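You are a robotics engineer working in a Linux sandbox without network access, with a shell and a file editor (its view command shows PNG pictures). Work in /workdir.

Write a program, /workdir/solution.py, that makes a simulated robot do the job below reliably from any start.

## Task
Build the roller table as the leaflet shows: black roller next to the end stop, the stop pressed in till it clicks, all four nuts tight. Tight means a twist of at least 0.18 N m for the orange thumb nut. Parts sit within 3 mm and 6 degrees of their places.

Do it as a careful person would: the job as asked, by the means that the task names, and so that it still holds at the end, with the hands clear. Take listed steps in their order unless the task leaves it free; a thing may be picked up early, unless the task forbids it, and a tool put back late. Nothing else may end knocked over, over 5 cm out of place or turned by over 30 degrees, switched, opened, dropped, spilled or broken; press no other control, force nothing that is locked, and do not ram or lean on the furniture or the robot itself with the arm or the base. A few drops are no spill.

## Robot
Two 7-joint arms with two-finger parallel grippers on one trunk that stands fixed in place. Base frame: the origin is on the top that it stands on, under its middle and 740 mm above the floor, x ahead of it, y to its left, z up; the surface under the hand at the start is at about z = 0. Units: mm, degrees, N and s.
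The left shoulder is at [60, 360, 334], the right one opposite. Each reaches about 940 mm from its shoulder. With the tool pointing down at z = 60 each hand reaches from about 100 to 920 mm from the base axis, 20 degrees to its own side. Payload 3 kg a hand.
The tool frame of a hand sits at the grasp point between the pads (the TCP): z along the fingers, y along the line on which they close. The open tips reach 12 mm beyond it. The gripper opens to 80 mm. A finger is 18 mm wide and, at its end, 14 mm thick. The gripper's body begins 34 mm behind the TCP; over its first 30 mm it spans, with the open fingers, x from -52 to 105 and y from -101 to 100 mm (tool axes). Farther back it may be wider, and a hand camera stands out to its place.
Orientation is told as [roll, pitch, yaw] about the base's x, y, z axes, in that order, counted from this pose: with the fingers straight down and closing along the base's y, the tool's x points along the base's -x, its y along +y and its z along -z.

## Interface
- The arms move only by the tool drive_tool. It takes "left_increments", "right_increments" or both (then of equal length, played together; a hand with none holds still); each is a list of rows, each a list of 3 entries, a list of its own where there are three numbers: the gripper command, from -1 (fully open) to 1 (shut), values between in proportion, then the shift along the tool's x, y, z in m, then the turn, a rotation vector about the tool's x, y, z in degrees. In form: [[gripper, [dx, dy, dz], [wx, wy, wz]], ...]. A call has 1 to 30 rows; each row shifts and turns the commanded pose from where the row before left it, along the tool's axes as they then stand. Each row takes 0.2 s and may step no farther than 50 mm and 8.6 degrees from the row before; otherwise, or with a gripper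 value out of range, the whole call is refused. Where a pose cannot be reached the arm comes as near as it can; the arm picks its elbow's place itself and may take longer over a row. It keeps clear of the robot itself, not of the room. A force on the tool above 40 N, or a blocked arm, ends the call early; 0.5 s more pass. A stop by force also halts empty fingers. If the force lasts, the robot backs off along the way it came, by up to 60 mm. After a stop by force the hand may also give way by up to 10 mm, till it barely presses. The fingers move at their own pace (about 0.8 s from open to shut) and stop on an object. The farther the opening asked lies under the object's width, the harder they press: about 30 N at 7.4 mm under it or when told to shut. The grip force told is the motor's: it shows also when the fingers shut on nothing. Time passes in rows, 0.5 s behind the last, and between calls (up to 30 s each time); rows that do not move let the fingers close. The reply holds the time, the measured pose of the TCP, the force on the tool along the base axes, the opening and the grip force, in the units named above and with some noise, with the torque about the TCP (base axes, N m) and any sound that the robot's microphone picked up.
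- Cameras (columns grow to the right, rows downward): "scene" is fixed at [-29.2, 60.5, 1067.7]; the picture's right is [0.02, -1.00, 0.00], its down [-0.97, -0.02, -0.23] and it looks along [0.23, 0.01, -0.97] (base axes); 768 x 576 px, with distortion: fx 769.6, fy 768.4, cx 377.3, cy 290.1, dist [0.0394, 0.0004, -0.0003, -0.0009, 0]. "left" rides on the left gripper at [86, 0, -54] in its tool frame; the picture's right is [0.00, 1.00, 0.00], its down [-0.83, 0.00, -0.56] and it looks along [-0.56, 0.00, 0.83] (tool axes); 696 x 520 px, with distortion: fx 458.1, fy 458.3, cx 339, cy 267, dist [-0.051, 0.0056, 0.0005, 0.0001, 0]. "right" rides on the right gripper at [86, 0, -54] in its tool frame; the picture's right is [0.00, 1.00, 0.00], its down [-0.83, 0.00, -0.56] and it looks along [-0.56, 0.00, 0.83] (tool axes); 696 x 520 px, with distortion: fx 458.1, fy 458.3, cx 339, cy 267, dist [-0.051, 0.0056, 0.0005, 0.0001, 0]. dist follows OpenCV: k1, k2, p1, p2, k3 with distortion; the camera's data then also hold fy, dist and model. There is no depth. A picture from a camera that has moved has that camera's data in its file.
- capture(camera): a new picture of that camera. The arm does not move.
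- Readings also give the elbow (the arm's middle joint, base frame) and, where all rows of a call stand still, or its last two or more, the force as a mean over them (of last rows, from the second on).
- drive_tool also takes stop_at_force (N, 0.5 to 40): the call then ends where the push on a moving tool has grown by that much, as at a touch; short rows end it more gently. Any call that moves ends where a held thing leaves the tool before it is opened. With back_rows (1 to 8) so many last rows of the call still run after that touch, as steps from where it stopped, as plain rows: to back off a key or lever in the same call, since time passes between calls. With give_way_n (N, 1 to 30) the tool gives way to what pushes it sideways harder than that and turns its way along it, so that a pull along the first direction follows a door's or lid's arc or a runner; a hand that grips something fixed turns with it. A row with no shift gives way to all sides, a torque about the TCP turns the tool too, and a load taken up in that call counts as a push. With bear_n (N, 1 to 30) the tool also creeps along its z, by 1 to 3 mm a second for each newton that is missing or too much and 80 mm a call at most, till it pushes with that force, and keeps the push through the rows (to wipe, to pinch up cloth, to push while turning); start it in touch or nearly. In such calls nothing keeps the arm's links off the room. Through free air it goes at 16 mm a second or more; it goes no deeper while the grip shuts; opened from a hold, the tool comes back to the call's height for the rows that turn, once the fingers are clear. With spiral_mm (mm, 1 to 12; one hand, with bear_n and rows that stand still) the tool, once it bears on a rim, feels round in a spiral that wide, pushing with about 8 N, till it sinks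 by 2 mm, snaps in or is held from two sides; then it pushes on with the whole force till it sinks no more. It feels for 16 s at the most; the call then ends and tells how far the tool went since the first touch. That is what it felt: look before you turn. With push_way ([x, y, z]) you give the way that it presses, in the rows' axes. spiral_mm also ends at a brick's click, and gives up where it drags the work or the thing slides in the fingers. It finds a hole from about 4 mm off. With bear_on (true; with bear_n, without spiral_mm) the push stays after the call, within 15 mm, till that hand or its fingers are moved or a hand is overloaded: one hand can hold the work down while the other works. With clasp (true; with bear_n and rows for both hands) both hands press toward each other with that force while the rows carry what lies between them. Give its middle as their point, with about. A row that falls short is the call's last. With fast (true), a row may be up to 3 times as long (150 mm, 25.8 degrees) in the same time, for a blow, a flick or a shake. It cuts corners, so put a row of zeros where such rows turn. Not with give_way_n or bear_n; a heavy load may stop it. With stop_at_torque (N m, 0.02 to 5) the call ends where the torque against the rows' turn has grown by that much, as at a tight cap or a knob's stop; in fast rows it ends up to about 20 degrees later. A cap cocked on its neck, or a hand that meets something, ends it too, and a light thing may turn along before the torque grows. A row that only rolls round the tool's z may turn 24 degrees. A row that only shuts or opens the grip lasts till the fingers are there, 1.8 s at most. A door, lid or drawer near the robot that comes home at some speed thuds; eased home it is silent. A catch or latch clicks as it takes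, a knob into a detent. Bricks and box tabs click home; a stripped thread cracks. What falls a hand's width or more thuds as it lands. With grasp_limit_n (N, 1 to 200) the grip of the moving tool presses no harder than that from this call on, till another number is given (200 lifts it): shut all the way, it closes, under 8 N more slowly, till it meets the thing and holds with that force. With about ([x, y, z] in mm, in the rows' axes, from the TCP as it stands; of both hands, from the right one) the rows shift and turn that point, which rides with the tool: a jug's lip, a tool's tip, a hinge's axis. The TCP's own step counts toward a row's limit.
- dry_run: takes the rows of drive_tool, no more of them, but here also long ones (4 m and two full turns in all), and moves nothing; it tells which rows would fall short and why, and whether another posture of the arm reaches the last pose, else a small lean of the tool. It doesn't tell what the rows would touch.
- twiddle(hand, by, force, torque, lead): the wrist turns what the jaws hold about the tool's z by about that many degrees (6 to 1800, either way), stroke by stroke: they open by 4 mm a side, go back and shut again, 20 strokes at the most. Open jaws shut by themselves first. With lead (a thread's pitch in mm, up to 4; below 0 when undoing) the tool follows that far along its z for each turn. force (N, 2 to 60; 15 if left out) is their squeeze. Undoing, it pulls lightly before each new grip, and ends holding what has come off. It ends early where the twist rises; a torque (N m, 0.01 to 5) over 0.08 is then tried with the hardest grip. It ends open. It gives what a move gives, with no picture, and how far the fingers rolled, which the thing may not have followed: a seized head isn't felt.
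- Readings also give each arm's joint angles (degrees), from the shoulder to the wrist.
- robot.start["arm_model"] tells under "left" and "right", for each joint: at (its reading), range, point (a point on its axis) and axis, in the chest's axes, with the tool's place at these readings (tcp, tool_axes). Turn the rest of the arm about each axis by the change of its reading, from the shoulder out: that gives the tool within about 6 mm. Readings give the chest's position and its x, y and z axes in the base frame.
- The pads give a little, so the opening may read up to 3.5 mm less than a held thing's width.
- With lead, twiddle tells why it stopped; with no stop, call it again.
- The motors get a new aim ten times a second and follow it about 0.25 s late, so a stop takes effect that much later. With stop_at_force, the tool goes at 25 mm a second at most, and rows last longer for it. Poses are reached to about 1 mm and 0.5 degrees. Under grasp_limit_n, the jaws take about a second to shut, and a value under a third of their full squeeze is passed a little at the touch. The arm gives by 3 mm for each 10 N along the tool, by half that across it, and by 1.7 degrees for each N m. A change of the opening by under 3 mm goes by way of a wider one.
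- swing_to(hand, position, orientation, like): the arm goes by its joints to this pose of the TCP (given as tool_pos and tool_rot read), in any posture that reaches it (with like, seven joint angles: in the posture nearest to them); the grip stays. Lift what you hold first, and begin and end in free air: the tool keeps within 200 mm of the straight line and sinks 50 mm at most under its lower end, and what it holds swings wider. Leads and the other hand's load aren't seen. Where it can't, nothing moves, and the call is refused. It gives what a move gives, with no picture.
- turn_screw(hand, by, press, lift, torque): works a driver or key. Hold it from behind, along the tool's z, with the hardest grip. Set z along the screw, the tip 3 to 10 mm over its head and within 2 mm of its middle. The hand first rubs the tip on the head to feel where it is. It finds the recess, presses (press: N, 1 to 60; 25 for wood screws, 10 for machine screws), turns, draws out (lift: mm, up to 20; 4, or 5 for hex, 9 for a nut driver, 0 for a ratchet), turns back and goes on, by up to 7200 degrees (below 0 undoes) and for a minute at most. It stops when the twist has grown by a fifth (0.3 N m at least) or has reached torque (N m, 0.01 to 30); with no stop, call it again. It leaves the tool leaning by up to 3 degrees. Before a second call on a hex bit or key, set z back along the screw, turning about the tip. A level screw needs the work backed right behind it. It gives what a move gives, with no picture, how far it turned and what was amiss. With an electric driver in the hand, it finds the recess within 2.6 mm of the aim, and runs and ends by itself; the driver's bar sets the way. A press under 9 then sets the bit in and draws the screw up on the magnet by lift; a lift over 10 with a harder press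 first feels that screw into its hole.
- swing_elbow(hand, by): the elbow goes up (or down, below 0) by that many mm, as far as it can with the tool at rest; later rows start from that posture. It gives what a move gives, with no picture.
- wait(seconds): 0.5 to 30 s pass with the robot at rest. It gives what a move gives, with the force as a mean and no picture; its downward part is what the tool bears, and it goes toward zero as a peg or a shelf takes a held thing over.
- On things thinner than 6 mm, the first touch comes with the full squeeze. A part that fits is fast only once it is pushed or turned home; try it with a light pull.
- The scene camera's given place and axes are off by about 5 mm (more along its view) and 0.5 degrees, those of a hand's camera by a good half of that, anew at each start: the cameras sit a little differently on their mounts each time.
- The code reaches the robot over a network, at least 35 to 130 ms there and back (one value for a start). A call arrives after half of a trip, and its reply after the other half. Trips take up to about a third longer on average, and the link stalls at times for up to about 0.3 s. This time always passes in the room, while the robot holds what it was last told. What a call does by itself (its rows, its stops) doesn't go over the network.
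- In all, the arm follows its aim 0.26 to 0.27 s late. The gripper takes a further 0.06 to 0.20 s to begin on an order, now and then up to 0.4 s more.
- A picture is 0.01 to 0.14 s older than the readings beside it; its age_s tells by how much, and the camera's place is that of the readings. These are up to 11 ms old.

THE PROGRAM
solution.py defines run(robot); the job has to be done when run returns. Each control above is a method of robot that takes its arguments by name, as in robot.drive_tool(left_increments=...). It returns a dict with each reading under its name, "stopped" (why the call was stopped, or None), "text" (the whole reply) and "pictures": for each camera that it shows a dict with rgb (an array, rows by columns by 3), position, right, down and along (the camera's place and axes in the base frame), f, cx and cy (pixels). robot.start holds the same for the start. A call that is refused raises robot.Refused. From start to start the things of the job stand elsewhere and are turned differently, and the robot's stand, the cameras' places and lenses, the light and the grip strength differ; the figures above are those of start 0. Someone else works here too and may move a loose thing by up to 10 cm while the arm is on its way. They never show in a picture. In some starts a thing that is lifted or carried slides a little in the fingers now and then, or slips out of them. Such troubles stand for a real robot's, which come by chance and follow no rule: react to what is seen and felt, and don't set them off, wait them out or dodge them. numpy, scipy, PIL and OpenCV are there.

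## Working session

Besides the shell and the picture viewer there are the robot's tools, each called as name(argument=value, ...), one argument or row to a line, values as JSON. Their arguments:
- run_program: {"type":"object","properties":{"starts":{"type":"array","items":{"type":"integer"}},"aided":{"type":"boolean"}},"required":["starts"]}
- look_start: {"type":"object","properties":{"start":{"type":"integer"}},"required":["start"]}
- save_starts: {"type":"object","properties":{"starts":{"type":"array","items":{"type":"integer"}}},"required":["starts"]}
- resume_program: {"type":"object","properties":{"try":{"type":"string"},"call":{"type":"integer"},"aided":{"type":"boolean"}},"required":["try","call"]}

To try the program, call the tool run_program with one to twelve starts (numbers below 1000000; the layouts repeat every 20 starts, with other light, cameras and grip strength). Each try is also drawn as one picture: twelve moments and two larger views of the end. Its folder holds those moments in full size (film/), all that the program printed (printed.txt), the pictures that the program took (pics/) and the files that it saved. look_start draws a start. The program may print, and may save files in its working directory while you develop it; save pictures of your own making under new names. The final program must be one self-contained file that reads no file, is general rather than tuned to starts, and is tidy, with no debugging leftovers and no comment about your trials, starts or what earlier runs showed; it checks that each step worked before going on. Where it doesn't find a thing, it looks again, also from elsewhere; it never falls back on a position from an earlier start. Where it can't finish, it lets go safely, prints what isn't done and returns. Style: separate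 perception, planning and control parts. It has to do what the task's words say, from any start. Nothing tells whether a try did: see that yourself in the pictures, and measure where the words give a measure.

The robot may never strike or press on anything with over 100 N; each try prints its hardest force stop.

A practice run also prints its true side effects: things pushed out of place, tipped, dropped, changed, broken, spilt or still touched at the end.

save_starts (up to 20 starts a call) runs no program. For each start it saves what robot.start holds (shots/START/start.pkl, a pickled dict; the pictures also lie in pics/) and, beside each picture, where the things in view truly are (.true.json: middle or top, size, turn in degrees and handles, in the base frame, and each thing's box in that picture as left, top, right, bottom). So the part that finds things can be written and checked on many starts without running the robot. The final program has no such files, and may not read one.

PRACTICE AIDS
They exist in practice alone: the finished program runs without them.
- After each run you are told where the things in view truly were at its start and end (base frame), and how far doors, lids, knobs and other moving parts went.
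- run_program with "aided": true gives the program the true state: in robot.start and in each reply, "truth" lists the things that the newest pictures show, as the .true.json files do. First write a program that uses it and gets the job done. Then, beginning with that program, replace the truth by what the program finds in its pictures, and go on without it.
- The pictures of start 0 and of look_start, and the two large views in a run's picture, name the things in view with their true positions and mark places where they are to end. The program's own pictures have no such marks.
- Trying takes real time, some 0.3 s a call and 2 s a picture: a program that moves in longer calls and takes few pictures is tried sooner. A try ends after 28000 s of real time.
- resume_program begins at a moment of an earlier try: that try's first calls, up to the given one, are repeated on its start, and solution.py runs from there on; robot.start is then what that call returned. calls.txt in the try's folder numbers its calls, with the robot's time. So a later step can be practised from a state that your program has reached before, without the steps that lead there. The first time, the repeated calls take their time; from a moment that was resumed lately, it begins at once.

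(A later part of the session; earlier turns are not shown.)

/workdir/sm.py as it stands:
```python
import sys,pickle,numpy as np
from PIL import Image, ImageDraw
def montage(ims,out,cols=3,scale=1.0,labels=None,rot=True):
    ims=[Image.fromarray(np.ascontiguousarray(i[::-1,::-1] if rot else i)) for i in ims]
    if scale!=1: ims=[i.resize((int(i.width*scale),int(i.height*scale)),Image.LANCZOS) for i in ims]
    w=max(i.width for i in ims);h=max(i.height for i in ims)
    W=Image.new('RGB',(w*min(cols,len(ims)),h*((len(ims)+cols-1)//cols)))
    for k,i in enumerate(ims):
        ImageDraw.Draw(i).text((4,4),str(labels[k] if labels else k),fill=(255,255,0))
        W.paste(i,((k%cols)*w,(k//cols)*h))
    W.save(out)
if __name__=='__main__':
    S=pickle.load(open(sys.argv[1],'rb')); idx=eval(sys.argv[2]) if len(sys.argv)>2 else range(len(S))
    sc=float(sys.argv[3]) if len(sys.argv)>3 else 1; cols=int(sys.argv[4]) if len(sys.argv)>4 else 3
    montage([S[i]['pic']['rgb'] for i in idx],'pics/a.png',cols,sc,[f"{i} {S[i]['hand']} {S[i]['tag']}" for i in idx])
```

```bash
cd /workdir && cat src/p6_job.py dev_tail.py
```

```text
# ======================================================================================
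# The job
# ======================================================================================

HIGH = 340                                  # the hands are over everything at this height
PARKS = {"left": (380, 540), "right": (380, -540)}
LOOKOUTS = {"left": [(350, 450), (350, 130), (350, 290), (450, 540), (280, 200), (470, 200)],
            "right": [(350, -170), (350, 130), (350, -20), (400, -420), (280, -100), (470, -100)]}
TIGHT, AMPLE = 0.23, 0.3                    # N m: safely more than the task asks, and where to stop
FREE_TURN, FULL_TURN = 1850, 3600           # a nut is still loose after the first, surely home after the second
TRIES = 6


def lookout(x, y):
    return pose((x, y, HIGH), turn(Y, CAMERA_TILT) @ DOWN)


class Builder:
    """Carries out the leaflet's steps."""

    def __init__(self, robot):
        self.link = Link(robot)
        self.arms = {side: Arm(self.link, side) for side in PARKS}
        self.scene = Scene([arm.linkage.shoulder for arm in self.arms.values()])
        self.planner = Planner(self.scene, {side: arm.linkage for side, arm in self.arms.items()})
        self.origin = None      # where the held part was taken from

    # ---- moving about

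    def travel(self, arm, goal, opening=None):
        self.ease_posture(arm)
        route = self.planner.route(arm.side, arm.tool, goal, arm.outline(opening or 0))
        if route is None and arm.tool[2, 3] < HIGH - 60:
            arm.drive(arm.rows_through([raised(arm.aim, 60)], 10))
            route = self.planner.route(arm.side, arm.tool, goal, arm.outline(opening or 0))
        if route is None:
            raise Mishap(f"the {arm.side} hand has no clear way")
        if opening:
            arm.opening = opening
        arm.follow(route)
        if self.ease_posture(arm):
            arm.follow([goal])

    def ease_posture(self, arm):
        """Brings the elbow back up if the arm has wound itself out of the planned posture; tells whether it did."""
        joints, wanted = arm.reading("joint angles"), arm.linkage.solve(arm.tool)
        eased = (abs(joints[2]) > 32 and arm.linkage.slack(wanted) > 2
                 and min(self.planner.room(tool, arm.outline()) for tool in arm.linkage.arc(joints, wanted)) > 15)
        if eased:
            arm.take_posture(wanted)
        return eased

    def park(self, arm):
        if norm(arm.tool[:2, 3] - PARKS[arm.side]) > 20:
            self.travel(arm, lookout(*PARKS[arm.side]))

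    def take_turn(self, side):
        """Parks the other arm and returns this one."""
        for arm in self.arms.values():
            if arm.side != side:
                self.park(arm)
        return self.arms[side]

    # ---- looking

    def look_down(self, side, x, y):
        arm = self.take_turn(side)
        self.travel(arm, lookout(x, y), 80)
        return arm.look()

    def survey(self):
        """Finds the frame, the leaflet and the parts, and calibrates both cameras."""
        for arm in self.arms.values():
            arm.follow([raised(arm.tool, HIGH - arm.tool[2, 3])])
        views = [view for side in self.arms for view in self.get_bearings(side)]
        self.scene.leaflet = find_leaflet(views, [self.scene.frame]) or self.scene.leaflet
        for view in sorted(views, key=lambda view: -norm(view.tool[:2, 3] - self.scene.frame.middle[:2])):
            if len(self.scene.loose) < len(STEPS):
                self.scene.add_parts(view)

    def get_bearings(self, side):
        """Looks from above till the frame shows, then calibrates this arm's camera on it."""
        arm, scene = self.arms[side], self.scene
        views = [self.look_down(side, *LOOKOUTS[side][0])]
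        for x, y in LOOKOUTS[side][1:]:
            views.append(self.look_down(side, x, y))
            frame = find_frame(views[-1])
            if frame is None:
                continue
            scene.frame = Thing(FRAME, frame)
            scene.leaflet = scene.leaflet or find_leaflet(views, [scene.frame])
            if scene.leaflet is None:
                continue
            close_views = [views[-1]]
            for tool in self.planner.frame_views(side):
                self.travel(arm, tool)
                close_views.append(arm.look())
            frame = calibrate(arm.camera, close_views, frame)
            if frame is not None:
                scene.frame.place = frame
                return views
        raise Mishap(f"the {side} camera did not find the frame and the leaflet")

    def search(self, near, satisfied):
        """Takes stock from above, first over a given point and then from everywhere else."""
        for side in sorted(LOOKOUTS, key=lambda side: norm(self.arms[side].tool[:2, 3] - near[:2])):
            for place in sorted(LOOKOUTS[side], key=lambda place: norm(place - near[:2] - (80, 0))):
                self.scene.take_stock(self.look_down(side, *place))
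                if satisfied():
                    return

    # ---- planning a step

    def first_workable(self, transfers, base):
        """The first of these transfers that has clear ways and that the robot agrees to."""
        for transfer in transfers[:12]:
            part, side = transfer.part, transfer.side
            grasp, home = part.place @ spin(Z, transfer.heading) @ transfer.grip, base @ transfer.seat @ transfer.grip
            arm, handling = self.take_turn(side), HANDLING[part.shape]
            self.ease_posture(arm)
            load = np.vstack([PALM, finger_points(part.shape.width), apply(inv(grasp), part_points(part))])
            there = self.planner.route(side, arm.tool, backed(grasp, STANDOFF), arm.outline(handling.opening))
            back = self.planner.route(side, raised(grasp, LIFT), raised(home, handling.entry + 9), load, part)
            if there and back and arm.can_follow([*thinned(there), grasp, *thinned(back), home]):
                return transfer
        return None

    def choose(self, shape, seat):
        """A transfer of a loose part to its seat; first sets one down anew if none can go at once."""
        for _ in range(2):
            frame = self.scene.frame.place
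            parts = sorted(self.scene.parts(shape), key=lambda part: norm(part.middle - (frame @ seat)[:3, 3]))
            for part in parts:
                transfer = self.first_workable(self.planner.transfers(part, frame, seat, True), frame)
                if transfer:
                    return transfer
            if not any(self.relay(part, seat) for part in parts):
                break
        raise Mishap(f"no {shape.name} can be reached")

    def relay(self, part, seat):
        """Sets a part down where it can be taken up better; tells whether there was such a place."""
        for spot in self.planner.relay_spots(part, seat):
            transfer = self.first_workable(self.planner.transfers(part, np.eye(4), spot, False), np.eye(4))
            if transfer:
                self.put_down(self.fetch(transfer), transfer.seat)
                return True
        return False

    # ---- handling a part

    def fetch(self, transfer):
        """Takes up the part; returns the arm that holds it."""
        arm, part, handling = self.arms[transfer.side], transfer.part, HANDLING[transfer.part.shape]
        part.place = part.place @ spin(Z, transfer.heading)
        self.travel(arm, backed(part.place @ transfer.grip, STANDOFF), handling.opening)
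        if not self.scene.refit(part, arm.look()):
            raise Mishap(f"the {part.shape.name} is no longer where it was")
        grasp = part.place @ transfer.grip
        arm.follow([backed(grasp, 25), *between(backed(grasp, 12), grasp, 3)], step=5, stop_at_force=6)
        arm.set_fingers(0)
        if not arm.grips(part.shape):
            arm.set_fingers(handling.opening)
            raise Mishap(f"the fingers did not close well on the {part.shape.name}")
        held = inv(arm.tool) @ part.place
        arm.load, self.origin = Thing(part.shape, squared(held, inv(transfer.grip))), part.place
        self.scene.take_away(part)
        arm.follow([raised(arm.aim, LIFT)], step=6)
        return arm

    def put_down(self, arm, place):
        """Lays the held part down gently, outside the frame."""
        shape = arm.load.shape
        self.travel(arm, raised(place, 2 * LIFT) @ inv(arm.load.place))
        arm.load.place = find_in_hand(arm.look(), arm.load)
        goal = raised(place, 6) @ inv(arm.load.place)
        arm.follow([goal])
        arm.lower(goal, 6 + BOARD_TOP + 3, 1.5, 3)
        self.scene.loose.append(Thing(shape, at(*arm.carried.middle[:2], place[2, 3], yaw_of(place))))
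        arm.let_go(HANDLING[shape].opening)
        self.back_off(arm)

    def back_off(self, arm):
        """Draws the open fingers out: up along their pads, then backward."""
        across = arm.aim[:3, 1]
        above = pose(14 * unit(Z - across[2] * across)) @ arm.aim
        arm.follow([above, backed(above, 28)], step=7)

    def line_up(self, arm, place):
        """Brings the held part just over its place in the frame, by pictures that show both."""
        entry = HANDLING[arm.load.shape].entry
        beside = pose(-25 * np.sign(place[1, 3]) * Y) @ place if arm.load.shape is RAIL else place

        def over(spot, height):
            return raised(self.scene.frame.place @ spot, entry + height) @ inv(arm.load.place)

        for _ in range(4):
            self.travel(arm, over(beside, 9))
            view = arm.look()
            arm.load.place = find_in_hand(view, arm.load)
            if not self.scene.track_frame(view, arm.carried):
                raise Mishap("the frame is no longer where it was")
            if norm((over(beside, 9) - arm.tool)[:2, 3]) < 4:
                arm.follow([over(place, 7), over(place, 5)], step=13)
                arm.follow([over(place, 3)])
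                return over(place, 3)
        raise Mishap(f"the {arm.load.shape.name} cannot be lined up")

    def height_over(self, arm, place):
        return arm.carried.middle[2] - place[2, 3]

    def insert(self, arm, place):
        """Lowers the held part into its place, feeling for the way where it lands on a rim."""
        shape, handling = arm.load.shape, HANDLING[arm.load.shape]
        lowest, highest = handling.caught
        for _ in range(3):
            arm.lower(self.line_up(arm, place), handling.entry + 12, 1.2, handling.push)
            height, before = self.height_over(arm, place), np.inf
            while highest <= height < before - 1.5:
                arm.bear(4, spiral_mm=3.5)
                height, before = self.height_over(arm, place), height
            if lowest < height < highest:
                return
            arm.follow([raised(arm.aim, handling.entry + 9 - height)], step=5)
        raise Mishap(f"the {shape.name} does not go in")

    def push_till_click(self, arm):
        """Bears down harder and harder on the end stop; tells whether it clicked."""
        for force in (6, 10, 15, 22, 30):
            arm.bear(force)
            if self.link.heard("snap"):
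                return True
        return False

    def start_thread(self, arm):
        """Turns the nut onto its stud under a light push."""
        axis = pose(arm.carried.middle)
        poses = [axis @ spin(Z, -angle) @ inv(axis) @ arm.aim for angle in np.linspace(0, FIRST_TURN, 16)[1:]]
        arm.bear(4, arm.rows_through(poses))

    def build_in(self, seat):
        transfer = self.choose(seat.shape, seat.place)
        arm = self.fetch(transfer)
        self.insert(arm, transfer.seat)
        if seat.shape is NUT:
            self.start_thread(arm)
        seat.fast = self.push_till_click(arm) if seat.shape is STOP else seat.shape is not NUT
        seat.hand = arm.side, transfer.seat @ transfer.grip
        arm.let_go(HANDLING[seat.shape].release)
        self.back_off(arm)
        view = arm.look()
        self.scene.track_frame(view, Thing(seat.shape, self.scene.frame.place @ seat.place))
        if not self.scene.check_seat(seat, view):
            raise Mishap(f"the {seat.shape.name} does not show in its place")

    def press_in(self, seat):
        """Pushes the end stop down with shut fingers till it clicks."""
        side, tool = seat.hand
        arm = self.take_turn(side)
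        self.travel(arm, raised(self.scene.frame.place @ tool, 40), HANDLING[STOP].opening)
        view = arm.look()
        if not (self.scene.track_frame(view) and self.scene.check_seat(seat, view)):
            raise Mishap("the end stop is no longer in its socket")
        arm.set_fingers(1)
        start = raised(self.scene.frame.place @ tool, 28)
        arm.follow([start], step=8)
        seat.fast = arm.lower(start, 20, 1.2, 5) and self.push_till_click(arm)
        arm.follow([raised(arm.aim, 30)], step=8)
        if not seat.fast:
            raise Mishap("the end stop does not click")

    # ---- tightening a nut

    def straddle(self, seat):
        """Brings open fingers round a started nut; returns the arm and the span of its strokes."""
        nearest = min(self.arms, key=lambda side: norm(self.arms[side].tool[:3, 3] - seat.part.middle))
        grips = self.planner.turning_grips(apply(self.scene.frame.place, seat.place[:3, 3]))
        for span, side, first in sorted(grips, key=lambda grip: -min(grip[0], 240) * (1 + (grip[1] == nearest))):
            arm = self.take_turn(side)
            over = raised(first, 40)
            if span >= 30 and self.planner.route(side, arm.tool, over, arm.outline(HANDLING[NUT].opening)):
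                break
        else:
            raise Mishap("no hand has room to turn the nut")
        self.travel(arm, over, HANDLING[NUT].release)
        view = arm.look()
        if not (self.scene.track_frame(view) and self.scene.check_seat(seat, view)):
            raise Mishap("the nut is no longer on its stud")
        first[:2, 3] = seat.part.middle[:2]
        arm.follow([raised(first, 25), raised(first, THREAD)], step=5, stop_at_force=6)
        return arm, first, span

    def tighten(self, seat):
        """Runs a started nut down its stud, stroke by stroke, and pulls it tight."""
        arm, first, span = self.straddle(seat)
        turned = FIRST_TURN
        while not seat.fast:
            if turned > FULL_TURN:
                raise Mishap("the nut does not get tight")
            arm.set_fingers(0)
            if not arm.grips(NUT):
                raise Mishap("the fingers did not close well on the nut")
            quick = np.clip(FREE_TURN - turned, 0, span)
            slow = min(span - quick, 6 * (29 - np.ceil(quick / 24)))
            ran = arm.drive(arm.rolls(quick, 24) + arm.rolls(slow, 6), stop_at_torque=0.1)
            if not ran:
                seat.fast = self.pull_tight(arm, span - (yaw_of(first) - yaw_of(arm.aim) + 10) % 360 + 10)
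            ahead = (yaw_of(first) - yaw_of(arm.aim) + 10) % 360 - 10
            turned += ahead
            arm.opening = HANDLING[NUT].release
            if not seat.fast:
                arm.drive([arm.row()] + arm.rolls(-ahead, 24))
                arm.follow([raised(first, max(0, THREAD - turned / 360))])
        arm.set_fingers(HANDLING[NUT].release)
        self.back_off(arm)

    def pull_tight(self, arm, room):
        """Turns on in small steps while the twist grows; tells whether the nut is tight."""
        twists, best = [0, 0], 0
        while best < AMPLE and 3 * (len(twists) - 1) <= min(room, 60):
            arm.drive(arm.rolls(3, 1.5))
            twists.append(arm.twist)
            best = max(best, np.mean(twists[-3:]))
        return best > TIGHT

    # ---- the whole job

    def free_hands(self):
        """Puts back what a hand still holds, and draws the fingers out of the work."""
        for arm in self.arms.values():
            if arm.load and arm.grips(arm.load.shape):
                self.put_down(arm, self.origin)
            elif arm.tool[2, 3] < 110:
                arm.let_go(max(arm.gap + 4, arm.opening))
                self.back_off(arm)
            arm.load = None

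    def recover(self):
        """Frees the hands and looks at everything afresh."""
        scene = self.scene
        self.free_hands()
        lowest = min(self.arms.values(), key=lambda arm: arm.tool[2, 3])
        self.search(lowest.tool[:3, 3], lambda: len(scene.loose) + len(scene.built) >= len(STEPS))

    def next_seat(self):
        if self.link.heard("pop"):
            self.scene.seats[0].fast = False
        return self.scene.next_seat()

    def build(self):
        self.survey()
        troubled = len(self.scene.loose) < len(STEPS)
        while seat := self.next_seat():
            try:
                if troubled:
                    troubled = False
                    self.recover()
                elif seat.part and seat.shape is NUT:
                    self.tighten(seat)
                elif seat.part and seat.shape is STOP:
                    self.press_in(seat)
                else:
                    self.build_in(seat)
            except Mishap as mishap:
                print(f"{seat.shape.name}: {mishap}")
                troubled, seat.mishaps = True, seat.mishaps + 1
                if seat.mishaps >= TRIES:
                    raise

    def finish(self):
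        try:
            self.free_hands()
            for arm in self.arms.values():
                self.park(arm)
        except Mishap as mishap:
            print(f"Could not draw back: {mishap}")


def thinned(poses, count=12):
    return [poses[i] for i in np.unique(np.linspace(0, len(poses) - 1, count).astype(int))]


def squared(held, planned):
    """The pose of a part between the pads: as it lay, but centred and squared by them."""
    change = change_between(planned, held)
    return nudged(planned, change * (1, 0, 1, 0, 1, 0))


def run(robot):
    builder = Builder(robot)
    try:
        builder.build()
    except Mishap as mishap:
        print(f"Giving up: {mishap}")
    builder.finish()
    undone = [seat.shape.name for seat in builder.scene.seats if not (seat.part and seat.fast)]
    print("Not done: " + ", ".join(undone) if undone else "The roller table is built.")


# ---- development log (not part of the final program)
import pickle as _pk, time as _tm
np.set_printoptions(precision=2, suppress=True, linewidth=200)
_N = [0]; _META = []; _B = []; _print = print
def print(*a):
    with open("log.txt", "a") as f: _print(*a, file=f)
    import sys
    if sys._getframe(1).f_code.co_name in ("build", "run", "finish", "report"): _print(*a)
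def _r(a, n=1): return np.round(np.asarray(a, float), n).tolist()
class _Spy:
    def __init__(s, robot): s._r = robot; s.start = robot.start; s.Refused = robot.Refused
    def __getattr__(s, name):
        f = getattr(s._r, name)
        def g(**kw):
            _N[0] += 1
            try: l = f(**kw)
            except s.Refused as e: print(f'#{_N[0]} {name} REFUSED', e); raise
            if name == 'capture': s.truth = l.get('truth'); return l
            if name == 'dry_run': print(f'#{_N[0]} dry', l['text'][:200]); return l
            h = kw.get('hand') or ('left' if 'left_increments' in kw else 'right' if 'right_increments' in kw else s.h); s.h = h
            extra = [x for x in l['text'].split('\n') if not x.startswith(('left_', 'right_', 'chest', 'clock', 'head pan', 'left joints', 'right joints', 'stops so far', 'stopped in')) and 'joints allow' not in x]
            opt = {k: v for k, v in kw.items() if not k.endswith('increments') and k not in ('hand', 'position', 'orientation', 'like', 'push_way', 'seconds')}
            print(f"#{_N[0]} {l['clock']} {name[:5]} {h[0]}{len(kw.get(h + '_increments', []))}", opt or '', l[h + '_tool_pos'], l[h + '_tool_rot'], 'F', l[h + '_ft_force'], 'T', l[h + '_ft_torque'][2],
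                  'gap', l[h + '_finger_gap'], 'q', _r(np.array(l[h + '_joint angles'])[[2, 3, 6]], 0), (l['stopped'] or '').replace('stopped in ', '').replace(' hand', '').replace('the force on the tool changed by as much as was asked', 'touch').split(';')[0][:90], extra or '')
            return l
        return g
_look = Arm.look
def _look2(self):
    v = _look(self); sc = _B[0].scene
    _META.append(dict(n=_N[0], side=self.side, tool=v.tool, gap=self.gap, mount=self.camera.mount, grey=self.camera.grey, truth=getattr(self.link.robot, 'truth', None),
                      load=self.load and (self.load.shape.name, self.load.place), things=[(t.shape.name, t.place) for t in sc.things()], built=len(sc.built)))
    _pk.dump(_META, open('meta.pkl', 'wb')); print(f'#{_N[0]} look'); return v
Arm.look = _look2
_fit = fit
def fit(shape, guess, views, spread, others=()):
    import sys
    r = _fit(shape, guess, views, spread, others); who = sys._getframe(1).f_code.co_name
    if who in ('track_frame', 'refit', 'check_seat'): print('   fit', who, shape.name, _r(change_between(guess, r.place), 2), round(r.support, 2), r.count)
    return r
_fih = find_in_hand
def find_in_hand(view, load):
    p = _fih(view, load); r = _fit(load.shape, view.tool @ p, [view], (.1, .1, .1, 0, .1, 0))
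    print('   fit find_in_hand', load.shape.name, _r(change_between(load.place, p), 2), round(r.score, 2), r.count); return p
def _wrap(cls, name, after=None):
    f = getattr(cls, name)
    def g(self, *a, **k):
        if after is None: print('==', name, *[x.shape.name for x in a if isinstance(x, Seat)])
        r = f(self, *a, **k)
        if after: after(self, r, *a)
        return r
    setattr(cls, name, g)
for _n in ('build_in', 'recover', 'relay', 'tighten', 'insert', 'put_down', 'press_in'): _wrap(Builder, _n)
def _scene(b, *a): print('   scene', *[t.shape.name[:3] + ':%d,%d,%d/%d' % (*np.rint(t.middle), round(yaw_of(t.place))) for t in b.scene.things()[3:] if t not in b.scene.built], [_r(change_between(CAMERA_MOUNT, a.camera.mount), 2) for a in b.arms.values()])
_wrap(Builder, 'survey', _scene); _wrap(Builder, 'search', _scene)
_wrap(Builder, 'first_workable', lambda b, t, ts, *a: print('   plan', t and (ts.index(t), t.side, round(float(t.cost), 1), _r(t.part.middle, 0), _r(t.grip[:3, 3]), _r(Rotation.from_matrix(t.grip[:3, :3] @ DOWN).as_euler('xyz', degrees=True), 0), _r(t.seat[:3, 3], 0), round(np.degrees(np.arccos(min(1, t.seat[2, 2]))))), len(ts)))
_wrap(Builder, 'height_over', lambda b, r, *a: print('   height', round(r, 2)))
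_wrap(Builder, 'straddle', lambda b, r, *a: print('   straddle', r[0].side, r[2]))
_init = Builder.__init__
def _init2(self, robot): _init(self, _Spy(robot)); _B.append(self)
Builder.__init__ = _init2
```

```bash
cd /workdir && cat stray_dev.py strays.py dv.py x5.py sm2.py
```

```text
from strays import *
import time
def leanings(kind):
    """Turns of a part from level, close enough together to be fitted from."""
    steps = {NUT: ([0], range(0, 181, 20), range(0, 360, 24)), STOP: (range(0, 180, 30), (-25, 0, 25, 90), range(0, 180, 20)),
             RAIL: (range(0, 180, 30), range(-12, 13, 4), [0])}.get(kind, ([0], range(-40, 41, 16), [0]))
    return [spin(Z, yaw) @ spin(Y, pitch) @ spin(X, roll) for roll, pitch, yaw in itertools.product(*steps) if pitch % 180 or not (kind is NUT and yaw)]

def find_stray(kind, seed, eye, views, others, log=None):
    sight = (eye - seed[:3, 3]) / (eye[2] - seed[2, 3])
    guesses = [pose((height - seed[2, 3]) * sight) @ seed @ leaning for height in range(6, 80, 7) for leaning in leanings(kind)]
    body = np.vstack([apply(guess, 0.85 * kind.skin[::2, 0]) for guess in guesses])
    paint = np.zeros(len(guesses))
    for view in views:
        colours = view.colours(view.project(body).reshape(len(guesses), -1, 2))
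        paint += (has_paint(colours, kind.paint) | ~view.shows(body, others).reshape(len(guesses), -1)).mean(1)
    places = [guesses[i] for i in np.argsort(-paint)[:160]]
    swing = {NUT: (12, 12, 0), STOP: (15, 13, 10), RAIL: (15, 2.5, 2.5)}.get(kind, (0, 9, 8))
    shift = (25 if kind is RAIL else 7, 7, 7)
    for spread, keep in (((*shift, 0, 0, 0), 50), ((0, 0, 0, *swing), 30), (np.r_[shift, swing] / 3, 8)):
        rough = [coarse_fit(kind, place, views, np.array(spread, float), others, 40) for place in places]
        places = [place for place, _ in sorted(rough, key=lambda result: -result[1])[:keep]]
    fits = [fit(kind, fit(kind, place, views, np.r_[shift, swing] / 3, others).place, views, np.r_[shift, swing] / 5, others) for place in places]
    return sorted(fits, key=lambda f: -(f.score - 0.3) * f.count)
def setup(c):
    ov = rview(c['run'], c['over']); V = [rview(c['run'], m) for m in c['near']]; kind = SH[c['name']]
    return ov, V, kind
if __name__ == '__main__':
    C = cases(RUNS); sel = [int(a) for a in sys.argv[2:]] or range(int(sys.argv[1]), len(C), 2); R = {}
    rng = np.random.default_rng(0)
    for i in sel:
        c = C[i]; ov, V, kind = setup(c); t0 = time.time()
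        others = [ov.frame] + [t for t in ov.things[2:] if t.shape is not kind or norm(t.middle - c['centre']) > 10]
        others = [t for t in others if t.shape is FRAME or abs(t.middle[2] - 8 - t.shape.rest) < .01]
        seed = at(*(c['centre'] + np.r_[rng.normal(0, 2, 2), 0]), c['yaw'] + (0 if kind in (RAIL, NUT) else 90) + rng.normal(0, 1 if kind is RAIL else 3))
        F = find_stray(kind, seed, ov.place[:3, 3], V, others); f = F[0]
        mid = apply(f.place, (0, 0, -2.5 * (kind is NUT)))
        print(i, kind.name[:6], len(V), _err := np.round(mid - c['centre'], 1), 'up', np.round(f.place[2, :3], 2), f'sup {f.support:.2f} sc {f.score:.2f} n {f.count}', [round(paint_share(Thing(kind, f.place), v, others) or -1, 1) for v in V], f'{time.time() - t0:.0f}s', flush=True)
        pickle.dump(f.place, open(f'/tmp/stray{i}.pkl', 'wb'))
from dv import *
def cases(runs):
    out=[]
    for run in runs:
        for m in metas(run):
            t=m.get('tag')
            if not t: continue
            if t[0]=='over': out.append(dict(run=run,name=t[1],centre=np.array(t[2],float),yaw=t[3],over=m,near=[]))
            else: out[-1]['near'].append(m)
    return [c for c in out if c['near']]
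RUNS=[f'021_start{s}' for s in (14,15,16,17,18)]
if __name__=='__main__':
    C=cases(RUNS); ims=[]
    for i,c in enumerate(C):
        v=rview(c['run'],c['near'][min(1,len(c['near'])-1)]); p=v.project(c['centre'][None])[0].astype(int); r=150 if c['name']=='rail' else 110 if 'roller' in c['name'] else 70
        im=cv2.copyMakeBorder(np.clip(v.image,0,255).astype(np.uint8),200,200,200,200,cv2.BORDER_CONSTANT)[p[1]+200-r:p[1]+200+r,p[0]+200-r:p[0]+200+r]
        im=cv2.resize(im,(190,190),interpolation=cv2.INTER_AREA); cv2.putText(im,f'{i} {len(c["near"])}',(2,14),0,.5,(255,255,0)); ims.append(im)
    save(ims,'/tmp/a.png',8)
"""dev helpers: load the parts as one module, and make views from saved shots"""
import glob,pickle,sys
import numpy as np
np.set_printoptions(precision=2,suppress=True,linewidth=200)
src=''.join(open(f).read() for f in sorted(glob.glob('/workdir/src/p*.py')))
open('/tmp/sol_dev.py','w').write(src); sys.path.insert(0,'/tmp')
from sol_dev import *
from sm import montage
def views(path,cams=None):
    S=pickle.load(open(path,'rb')); cams=cams or {'left':Camera(),'right':Camera()}; V=[]
    for s in S:
        v=View(s['pic'],cams[s['hand']],pose(*s['pose']),s['gap']); v.rgb=s['pic']['rgb']; v.tag=s['tag']; v.hand=s['hand']; v.truth=s.get('truth'); V.append(v)
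    return V,cams
def draw(v,things,others=(),scale=1.5,crop=False):
    im=cv2.resize(np.clip(v.image,0,255).astype(np.uint8),None,fx=scale,fy=scale,interpolation=cv2.INTER_CUBIC); A=[]
    for t in things:
        P,_=t.shape.outline(apply(inv(t.place),v.place[:3,3])); P=apply(t.place,P); P=P[v.shows(P,[o for o in others if o is not t])]
        for p in (v.project(P)+0.5)*scale-0.5:
            x,y=np.round(p).astype(int); im[y:y+1+(scale<3),x:x+1+(scale<3)]=(0,255,255); A.append((x,y))
    if crop and A:
        a=np.maximum(np.min(A,0)-25,0);b=np.max(A,0)+25; im=im[a[1]:b[1],a[0]:b[0]]
    return im
import json,os
from PIL import Image
SH={s.name:s for s in (FRAME,STOP,RAIL,NUT,BLACK,SILVER,LEAFLET)}; SH['post']=FOOT
def metas(run):
    M=pickle.load(open(f'/workdir/runs/{run}/meta.pkl','rb')); F=sorted((f for f in glob.glob(f'/workdir/runs/{run}/pics/*.png') if '/000_' not in f),key=lambda f:int(os.path.basename(f).split('_')[0]))
    for m,f in zip(M,F): m['file']=f[:-4]
    return M
def rview(run,m):
    if isinstance(m,int): m=[x for x in metas(run) if x['n']>=m][0]
    f=m['file']
    pic=json.load(open(f+'.json')); pic['rgb']=np.array(Image.open(f+'.png').convert('RGB'))
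    c=Camera(); c.mount=m['mount']; c.grey=m['grey']; v=View(pic,c,m['tool'],m['gap']); v.m=m; v.rgb=pic['rgb']
    v.things=[Thing(SH[n],p) for n,p in m['things'] if n!='post']; v.frame=next((t for t in v.things if t.shape is FRAME),None)
    v.load=m['load'] and Thing(SH[m['load'][0]],m['load'][1]); v.carried=v.load and Thing(v.load.shape,v.tool@v.load.place)
    return v
def save(ims,path,cols=2):
    h=max(i.shape[0] for i in ims); w=max(i.shape[1] for i in ims); rows=-(-len(ims)//cols); o=np.zeros((rows*h,cols*w,3),np.uint8)
    for k,i in enumerate(ims): o[k//cols*h:k//cols*h+i.shape[0],k%cols*w:k%cols*w+i.shape[1]]=i
    Image.fromarray(o).save(path)
def builder(run,n):
    """a Builder with the scene as it was at a look"""
    v=rview(run,n); s=int(run.split('start')[1])%20
    class R: start=pickle.load(open(f'/workdir/shots/{s}/start.pkl','rb'))
    b=Builder(R); sc=b.scene; T=v.things; sc.frame=T[0]; sc.leaflet=T[1]; k=v.m['built']
    for seat,t in zip(sc.seats,T[2:2+k]): seat.part=t; seat.fast=True
    sc.loose=T[2+k:]; return b,v

def run(robot):
    b = Builder(robot); b.survey(); sc = b.scene; pl = b.planner
    rng = np.random.default_rng(int(abs(sc.frame.middle[0] * 100)))
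    report = lambda *a: _print(*a)
    NAME = {STOP: 'pink end stop', BLACK: 'black brake roller', SILVER: 'silver roller', RAIL: 'purple guide rail', NUT: 'orange thumb nut'}
    def truth(shape):
        t = b.link.robot.truth; t = t['things'] if isinstance(t, dict) else t
        c = [x for x in t if x['name'] == NAME[shape] and all(norm(np.array(x['centre'])[:2] - p.middle[:2]) > 15 for p in sc.parts(shape))]
        return c[0] if c else None
    order = [STOP, BLACK, SILVER, SILVER, SILVER, RAIL, RAIL, NUT, NUT, NUT]; done = []
    for shape in order:
        try:
            parts = [p for p in sc.parts(shape) if p not in done]
            part = parts[rng.integers(len(parts))]
            tr = b.first_workable(pl.transfers(part, np.eye(4), part.place, False), np.eye(4))
            if tr is None: report('no grip', shape.name); continue
            arm = b.fetch(tr); start = arm.tool.copy()
            target = apply(sc.frame.place, (rng.uniform(-100, 100), rng.uniform(-30, 30), 0))
            share = rng.uniform(0.15, 1.0)
            xy = start[:2, 3] + share * (target[:2] - start[:2, 3]) + (rng.uniform(10, 50) * (1 - share), 0)
            goal = pose((*xy, start[2, 3] + 75), turn(Z, rng.uniform(-35, 35)) @ start[:3, :3] @ turn(X, rng.uniform(-20, 20)) @ turn(Y, rng.uniform(-10, 10) * (3 if shape is NUT else 1)))
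            b.travel(arm, goal)
            way = inv(arm.tool)[:3, :3] @ unit(target - start[:3, 3]) * 12; way = arm.tool[2, :3] * 0 + way
            arm.opening = shape.width + 14; arm.load = None
            arm.drive([arm.row((*(arm.tool[:3, :3].T @ (unit((target - start[:3, 3]) * (1, 1, 0)) * 12)), 0, 0, 0))] * 3)
            side = arm.side; t = None
            for s, x, y in ((side, 350, np.clip(xy[1], -170, 450)), ('left', 350, 450), ('right', 350, -170), ('right', 350, 130)):
                b.look_down(s, x, y); t = truth(shape)
                if t: break
            if not t: report('lost', shape.name); continue
            _META[-1]['tag'] = ('over', shape.name, t['centre'], t['yaw']); c = np.array(t['centre'], float)
            new = Thing(shape, at(*c, t['yaw'] + (0 if shape in (RAIL, NUT) else 90))); report(shape.name, t['centre'], t['yaw'], t.get('size'))
            arm = b.take_turn('left' if c[1] > 130 else 'right'); sc.loose.append(new); done.append(new)
            for tool in pl.part_views(arm.side, np.r_[c[:2] + rng.normal(0, 4, 2), 25]):
                b.travel(arm, tool); arm.look(); _META[-1]['tag'] = ('near', shape.name, t['centre'], t['yaw'])
            _pk.dump(_META, open('meta.pkl', 'wb'))
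        except Mishap as m:
            report('mishap', m)
            try: b.free_hands()
            except Mishap: pass
import sys,re
for d in sys.argv[1:]:
    print('#####',d); line=''; n=0; first=False
    for l in open(f'runs/{d}/log.txt'):
        l=l.rstrip()
        m=re.match(r'#(\d+)',l)
        if m: n=m.group(1)
        if l.startswith('== build_in') or l.startswith('== tighten') or l.startswith('== recover'):
            print(line); line=f'{n} '+l[3:].replace('build_in ','').replace(' roller','')[:8]; last=None
        elif l.startswith('   plan') and 'None' not in l:
            t=eval(l[8:l.rindex(')')+1]); line+=f' {t[1][0].upper()} t{t[5][1]:.0f} x{t[4][0]:.0f} l{t[7]}'
        elif l.startswith('== insert'): first=True
        elif l.startswith('   fit find_in_hand') and first:
            v=eval(l[l.index('['):l.index(']')+1]); line+=f' hand({v[0]:.1f},{v[1]:.1f},{v[2]:.1f},{v[4]:.0f}|{l.split()[-2]})'; first=False
        elif l.startswith('   height'):
            if l!=last: line+=f' h{float(l.split()[1]):.1f}'
            last=l
        elif l.startswith('   fit track_frame') and 'recover' not in line:
            v=eval(l[l.index('['):l.index(']')+1]); s=float(l.split()[-2]); c=int(l.split()[-1])
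            if max(map(abs,v))>1 or s<.6 or c<60: line+=f' fr({v[0]:.1f},{v[1]:.1f},{v[5]:.1f}|{s},{c})'
        elif l.startswith('   straddle'): line+=l[2:]
        elif re.match('[a-zA-Z]',l): line+=f' !{n} '+l.split(': ')[-1].replace('the ','')
    print(line)
```

```bash
cd /workdir && python strays.py && cat tplan.py lg.sh sub.py && grep -h "slipped\|not close\|no longer\|does not\|Giving\|stopped on" runs/020_start*/printed.txt
```

```text
"""offline: plan the whole job on the true layouts with a robot that does as told"""
from dv import *
import json,time,sol_dev
NM={'silver roller':SILVER,'black brake roller':BLACK,'purple guide rail':RAIL,'orange thumb nut':NUT,'pink end stop':STOP}
def layout(s,b):
    T={}
    for f in glob.glob(f'shots/{s}/pics/*.true.json'):
        for t in json.load(open(f))['things']: T[(t['name'],tuple(t['centre']))]=t
    sc=b.scene
    for t in T.values():
        c=t['centre']; n=t['name']
        if n=='roller table frame': sc.frame=Thing(FRAME,at(c[0],c[1],0,t['yaw'])@pose(-13.5*X))
        elif n=='leaflet': lf=t
        elif n in NM:
            sh=NM[n]; sc.loose.append(Thing(sh,at(c[0],c[1],8+sh.rest,t['yaw']+(0 if sh in(RAIL,NUT) else 90))))
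    sc.leaflet=Thing(LEAFLET,at(*lf['centre'][:2],0,lf['yaw'])@pose(-96.5*Y))
    R=sorted(sc.parts(SILVER),key=lambda p:p.middle[1])
    while len(sc.parts(SILVER))<5:
        p=Thing(SILVER,pose(R[-1].middle-R[-2].middle)@R[-1].place); sc.loose.append(p); R.append(p)
    if len(sc.parts(NUT))<4: sc.loose.append(Thing(NUT,at(205,-286,18)))
    return lf
if __name__=='__main__':
  for s in map(int,sys.argv[1:]):
    class R: start=pickle.load(open(f'shots/{s}/start.pkl','rb'))
    b=Builder(R); lf=layout(s,b); sc=b.scene; pl=b.planner; out=[]; t0=time.time()
    cur={h:lookout(*PARKS[h]) for h in PARKS}
    def workable(trs,base):
        for k,tr in enumerate(trs[:12]):
            part,side=tr.part,tr.side; h=HANDLING[part.shape]; grasp,home=part.place@spin(Z,tr.heading)@tr.grip,base@tr.seat@tr.grip
            room=[max(g[0] for g in pl.turning_grips((base@tr.seat)[:3,3]))] if part.shape is NUT and tr.seat[2,3]>50 else None
            load=np.vstack([PALM,finger_points(part.shape.width),apply(inv(grasp),part_points(part))])
            there=pl.route(side,cur[side],backed(grasp,STANDOFF),np.vstack([PALM,finger_points(h.opening)]))
            back=pl.route(side,raised(grasp,LIFT),raised(home,h.entry+9),load,part)
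            if there and back:
                cur[side]=backed(home,40)
                g=Rotation.from_matrix(tr.grip[:3,:3]@DOWN).as_euler('xyz',degrees=True); sl=tr.grip[0,3]-grip_pose(h,g[1],0)[0,3]
                out.append(f"{part.shape.name[:3]}{side[0].upper()} {tr.cost:.1f} t{g[1]:.0f}"+(f" x{sl:.0f}" if abs(sl)>1 else '')+(f" l{np.degrees(np.arccos(min(1,tr.seat[2,2]))):.0f}" if part.shape.width==25 else '')+(f" {sum(room)}" if room else '')+(f" #{k}" if k else ''))
                return tr
    for S in sc.seats:
        shape,seat=S.shape,S.place
        tr=None
        for rnd in range(2):
            parts=sorted(sc.parts(shape),key=lambda p:norm(p.middle-(sc.frame.place@seat)[:3,3]))
            for part in parts:
                tr=workable(pl.transfers(part,sc.frame.place,seat,True),sc.frame.place)
                if tr: break
            if tr: break
            r=None
            for part in parts:
                for spot in pl.relay_spots(part,seat):
                    r=workable(pl.transfers(part,np.eye(4),spot,False),np.eye(4))
                    if r: part.place=r.seat; out[-1]='~'+out[-1]; break
                if r: break
        if not tr: out.append('FAIL '+shape.name); S.part=Thing(shape,sc.frame.place@seat); continue
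        sc.take_away(tr.part); S.part=Thing(shape,sc.frame.place@seat)
    print(s,round(time.time()-t0),'|'.join(out),flush=True)
#!/bin/bash
# lg.sh run from_call to_call
awk -v a=$2 -v b=$3 '/^#[0-9]+/{n=substr($1,2)+0} n>=a && n<=b' runs/$1/log.txt | sed -e "s/, /,/g; s/{'stop_at_force': \([0-9]*\)}/f\1/; s/ drive / /; s/\.0\([],]\)/\1/g; s/changed by//; s/find_in_hand/hand/; s/track_frame frame/frame/; s/ roller//; s/ (left)//; s/ (right)//" | cut -c1-${4:-200}
def sub(path,*pairs):
    s=open(path).read()
    for a,b in pairs:
        assert s.count(a)==1,(path,a,s.count(a))
        s=s.replace(a,b)
    open(path,'w').write(s)
def between(path,a,b,new):
    s=open(path).read(); i=s.index(a); j=s.index(b,i) if b else len(s)
    open(path,'w').write(s[:i]+new+s[j:])
nut: the nut slipped out of the fingers
silver roller: the silver roller slipped out of the fingers
black roller: the black roller slipped out of the fingers
black roller: the black roller is no longer where it was
black roller: the black roller is no longer where it was
black roller: the black roller is no longer where it was
black roller: the black roller is no longer where it was
Giving up: no black roller can be reached
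nut: the nut does not show in its place
end stop: the end stop slipped out of the fingers
rail: the rail slipped out of the fingers
rail: the left hand was stopped on its way
rail: the left hand was stopped on its way
rail: the fingers did not close well on the rail
rail: the fingers did not close well on the rail
rail: the rail is no longer where it was
Giving up: the rail is no longer where it was
```

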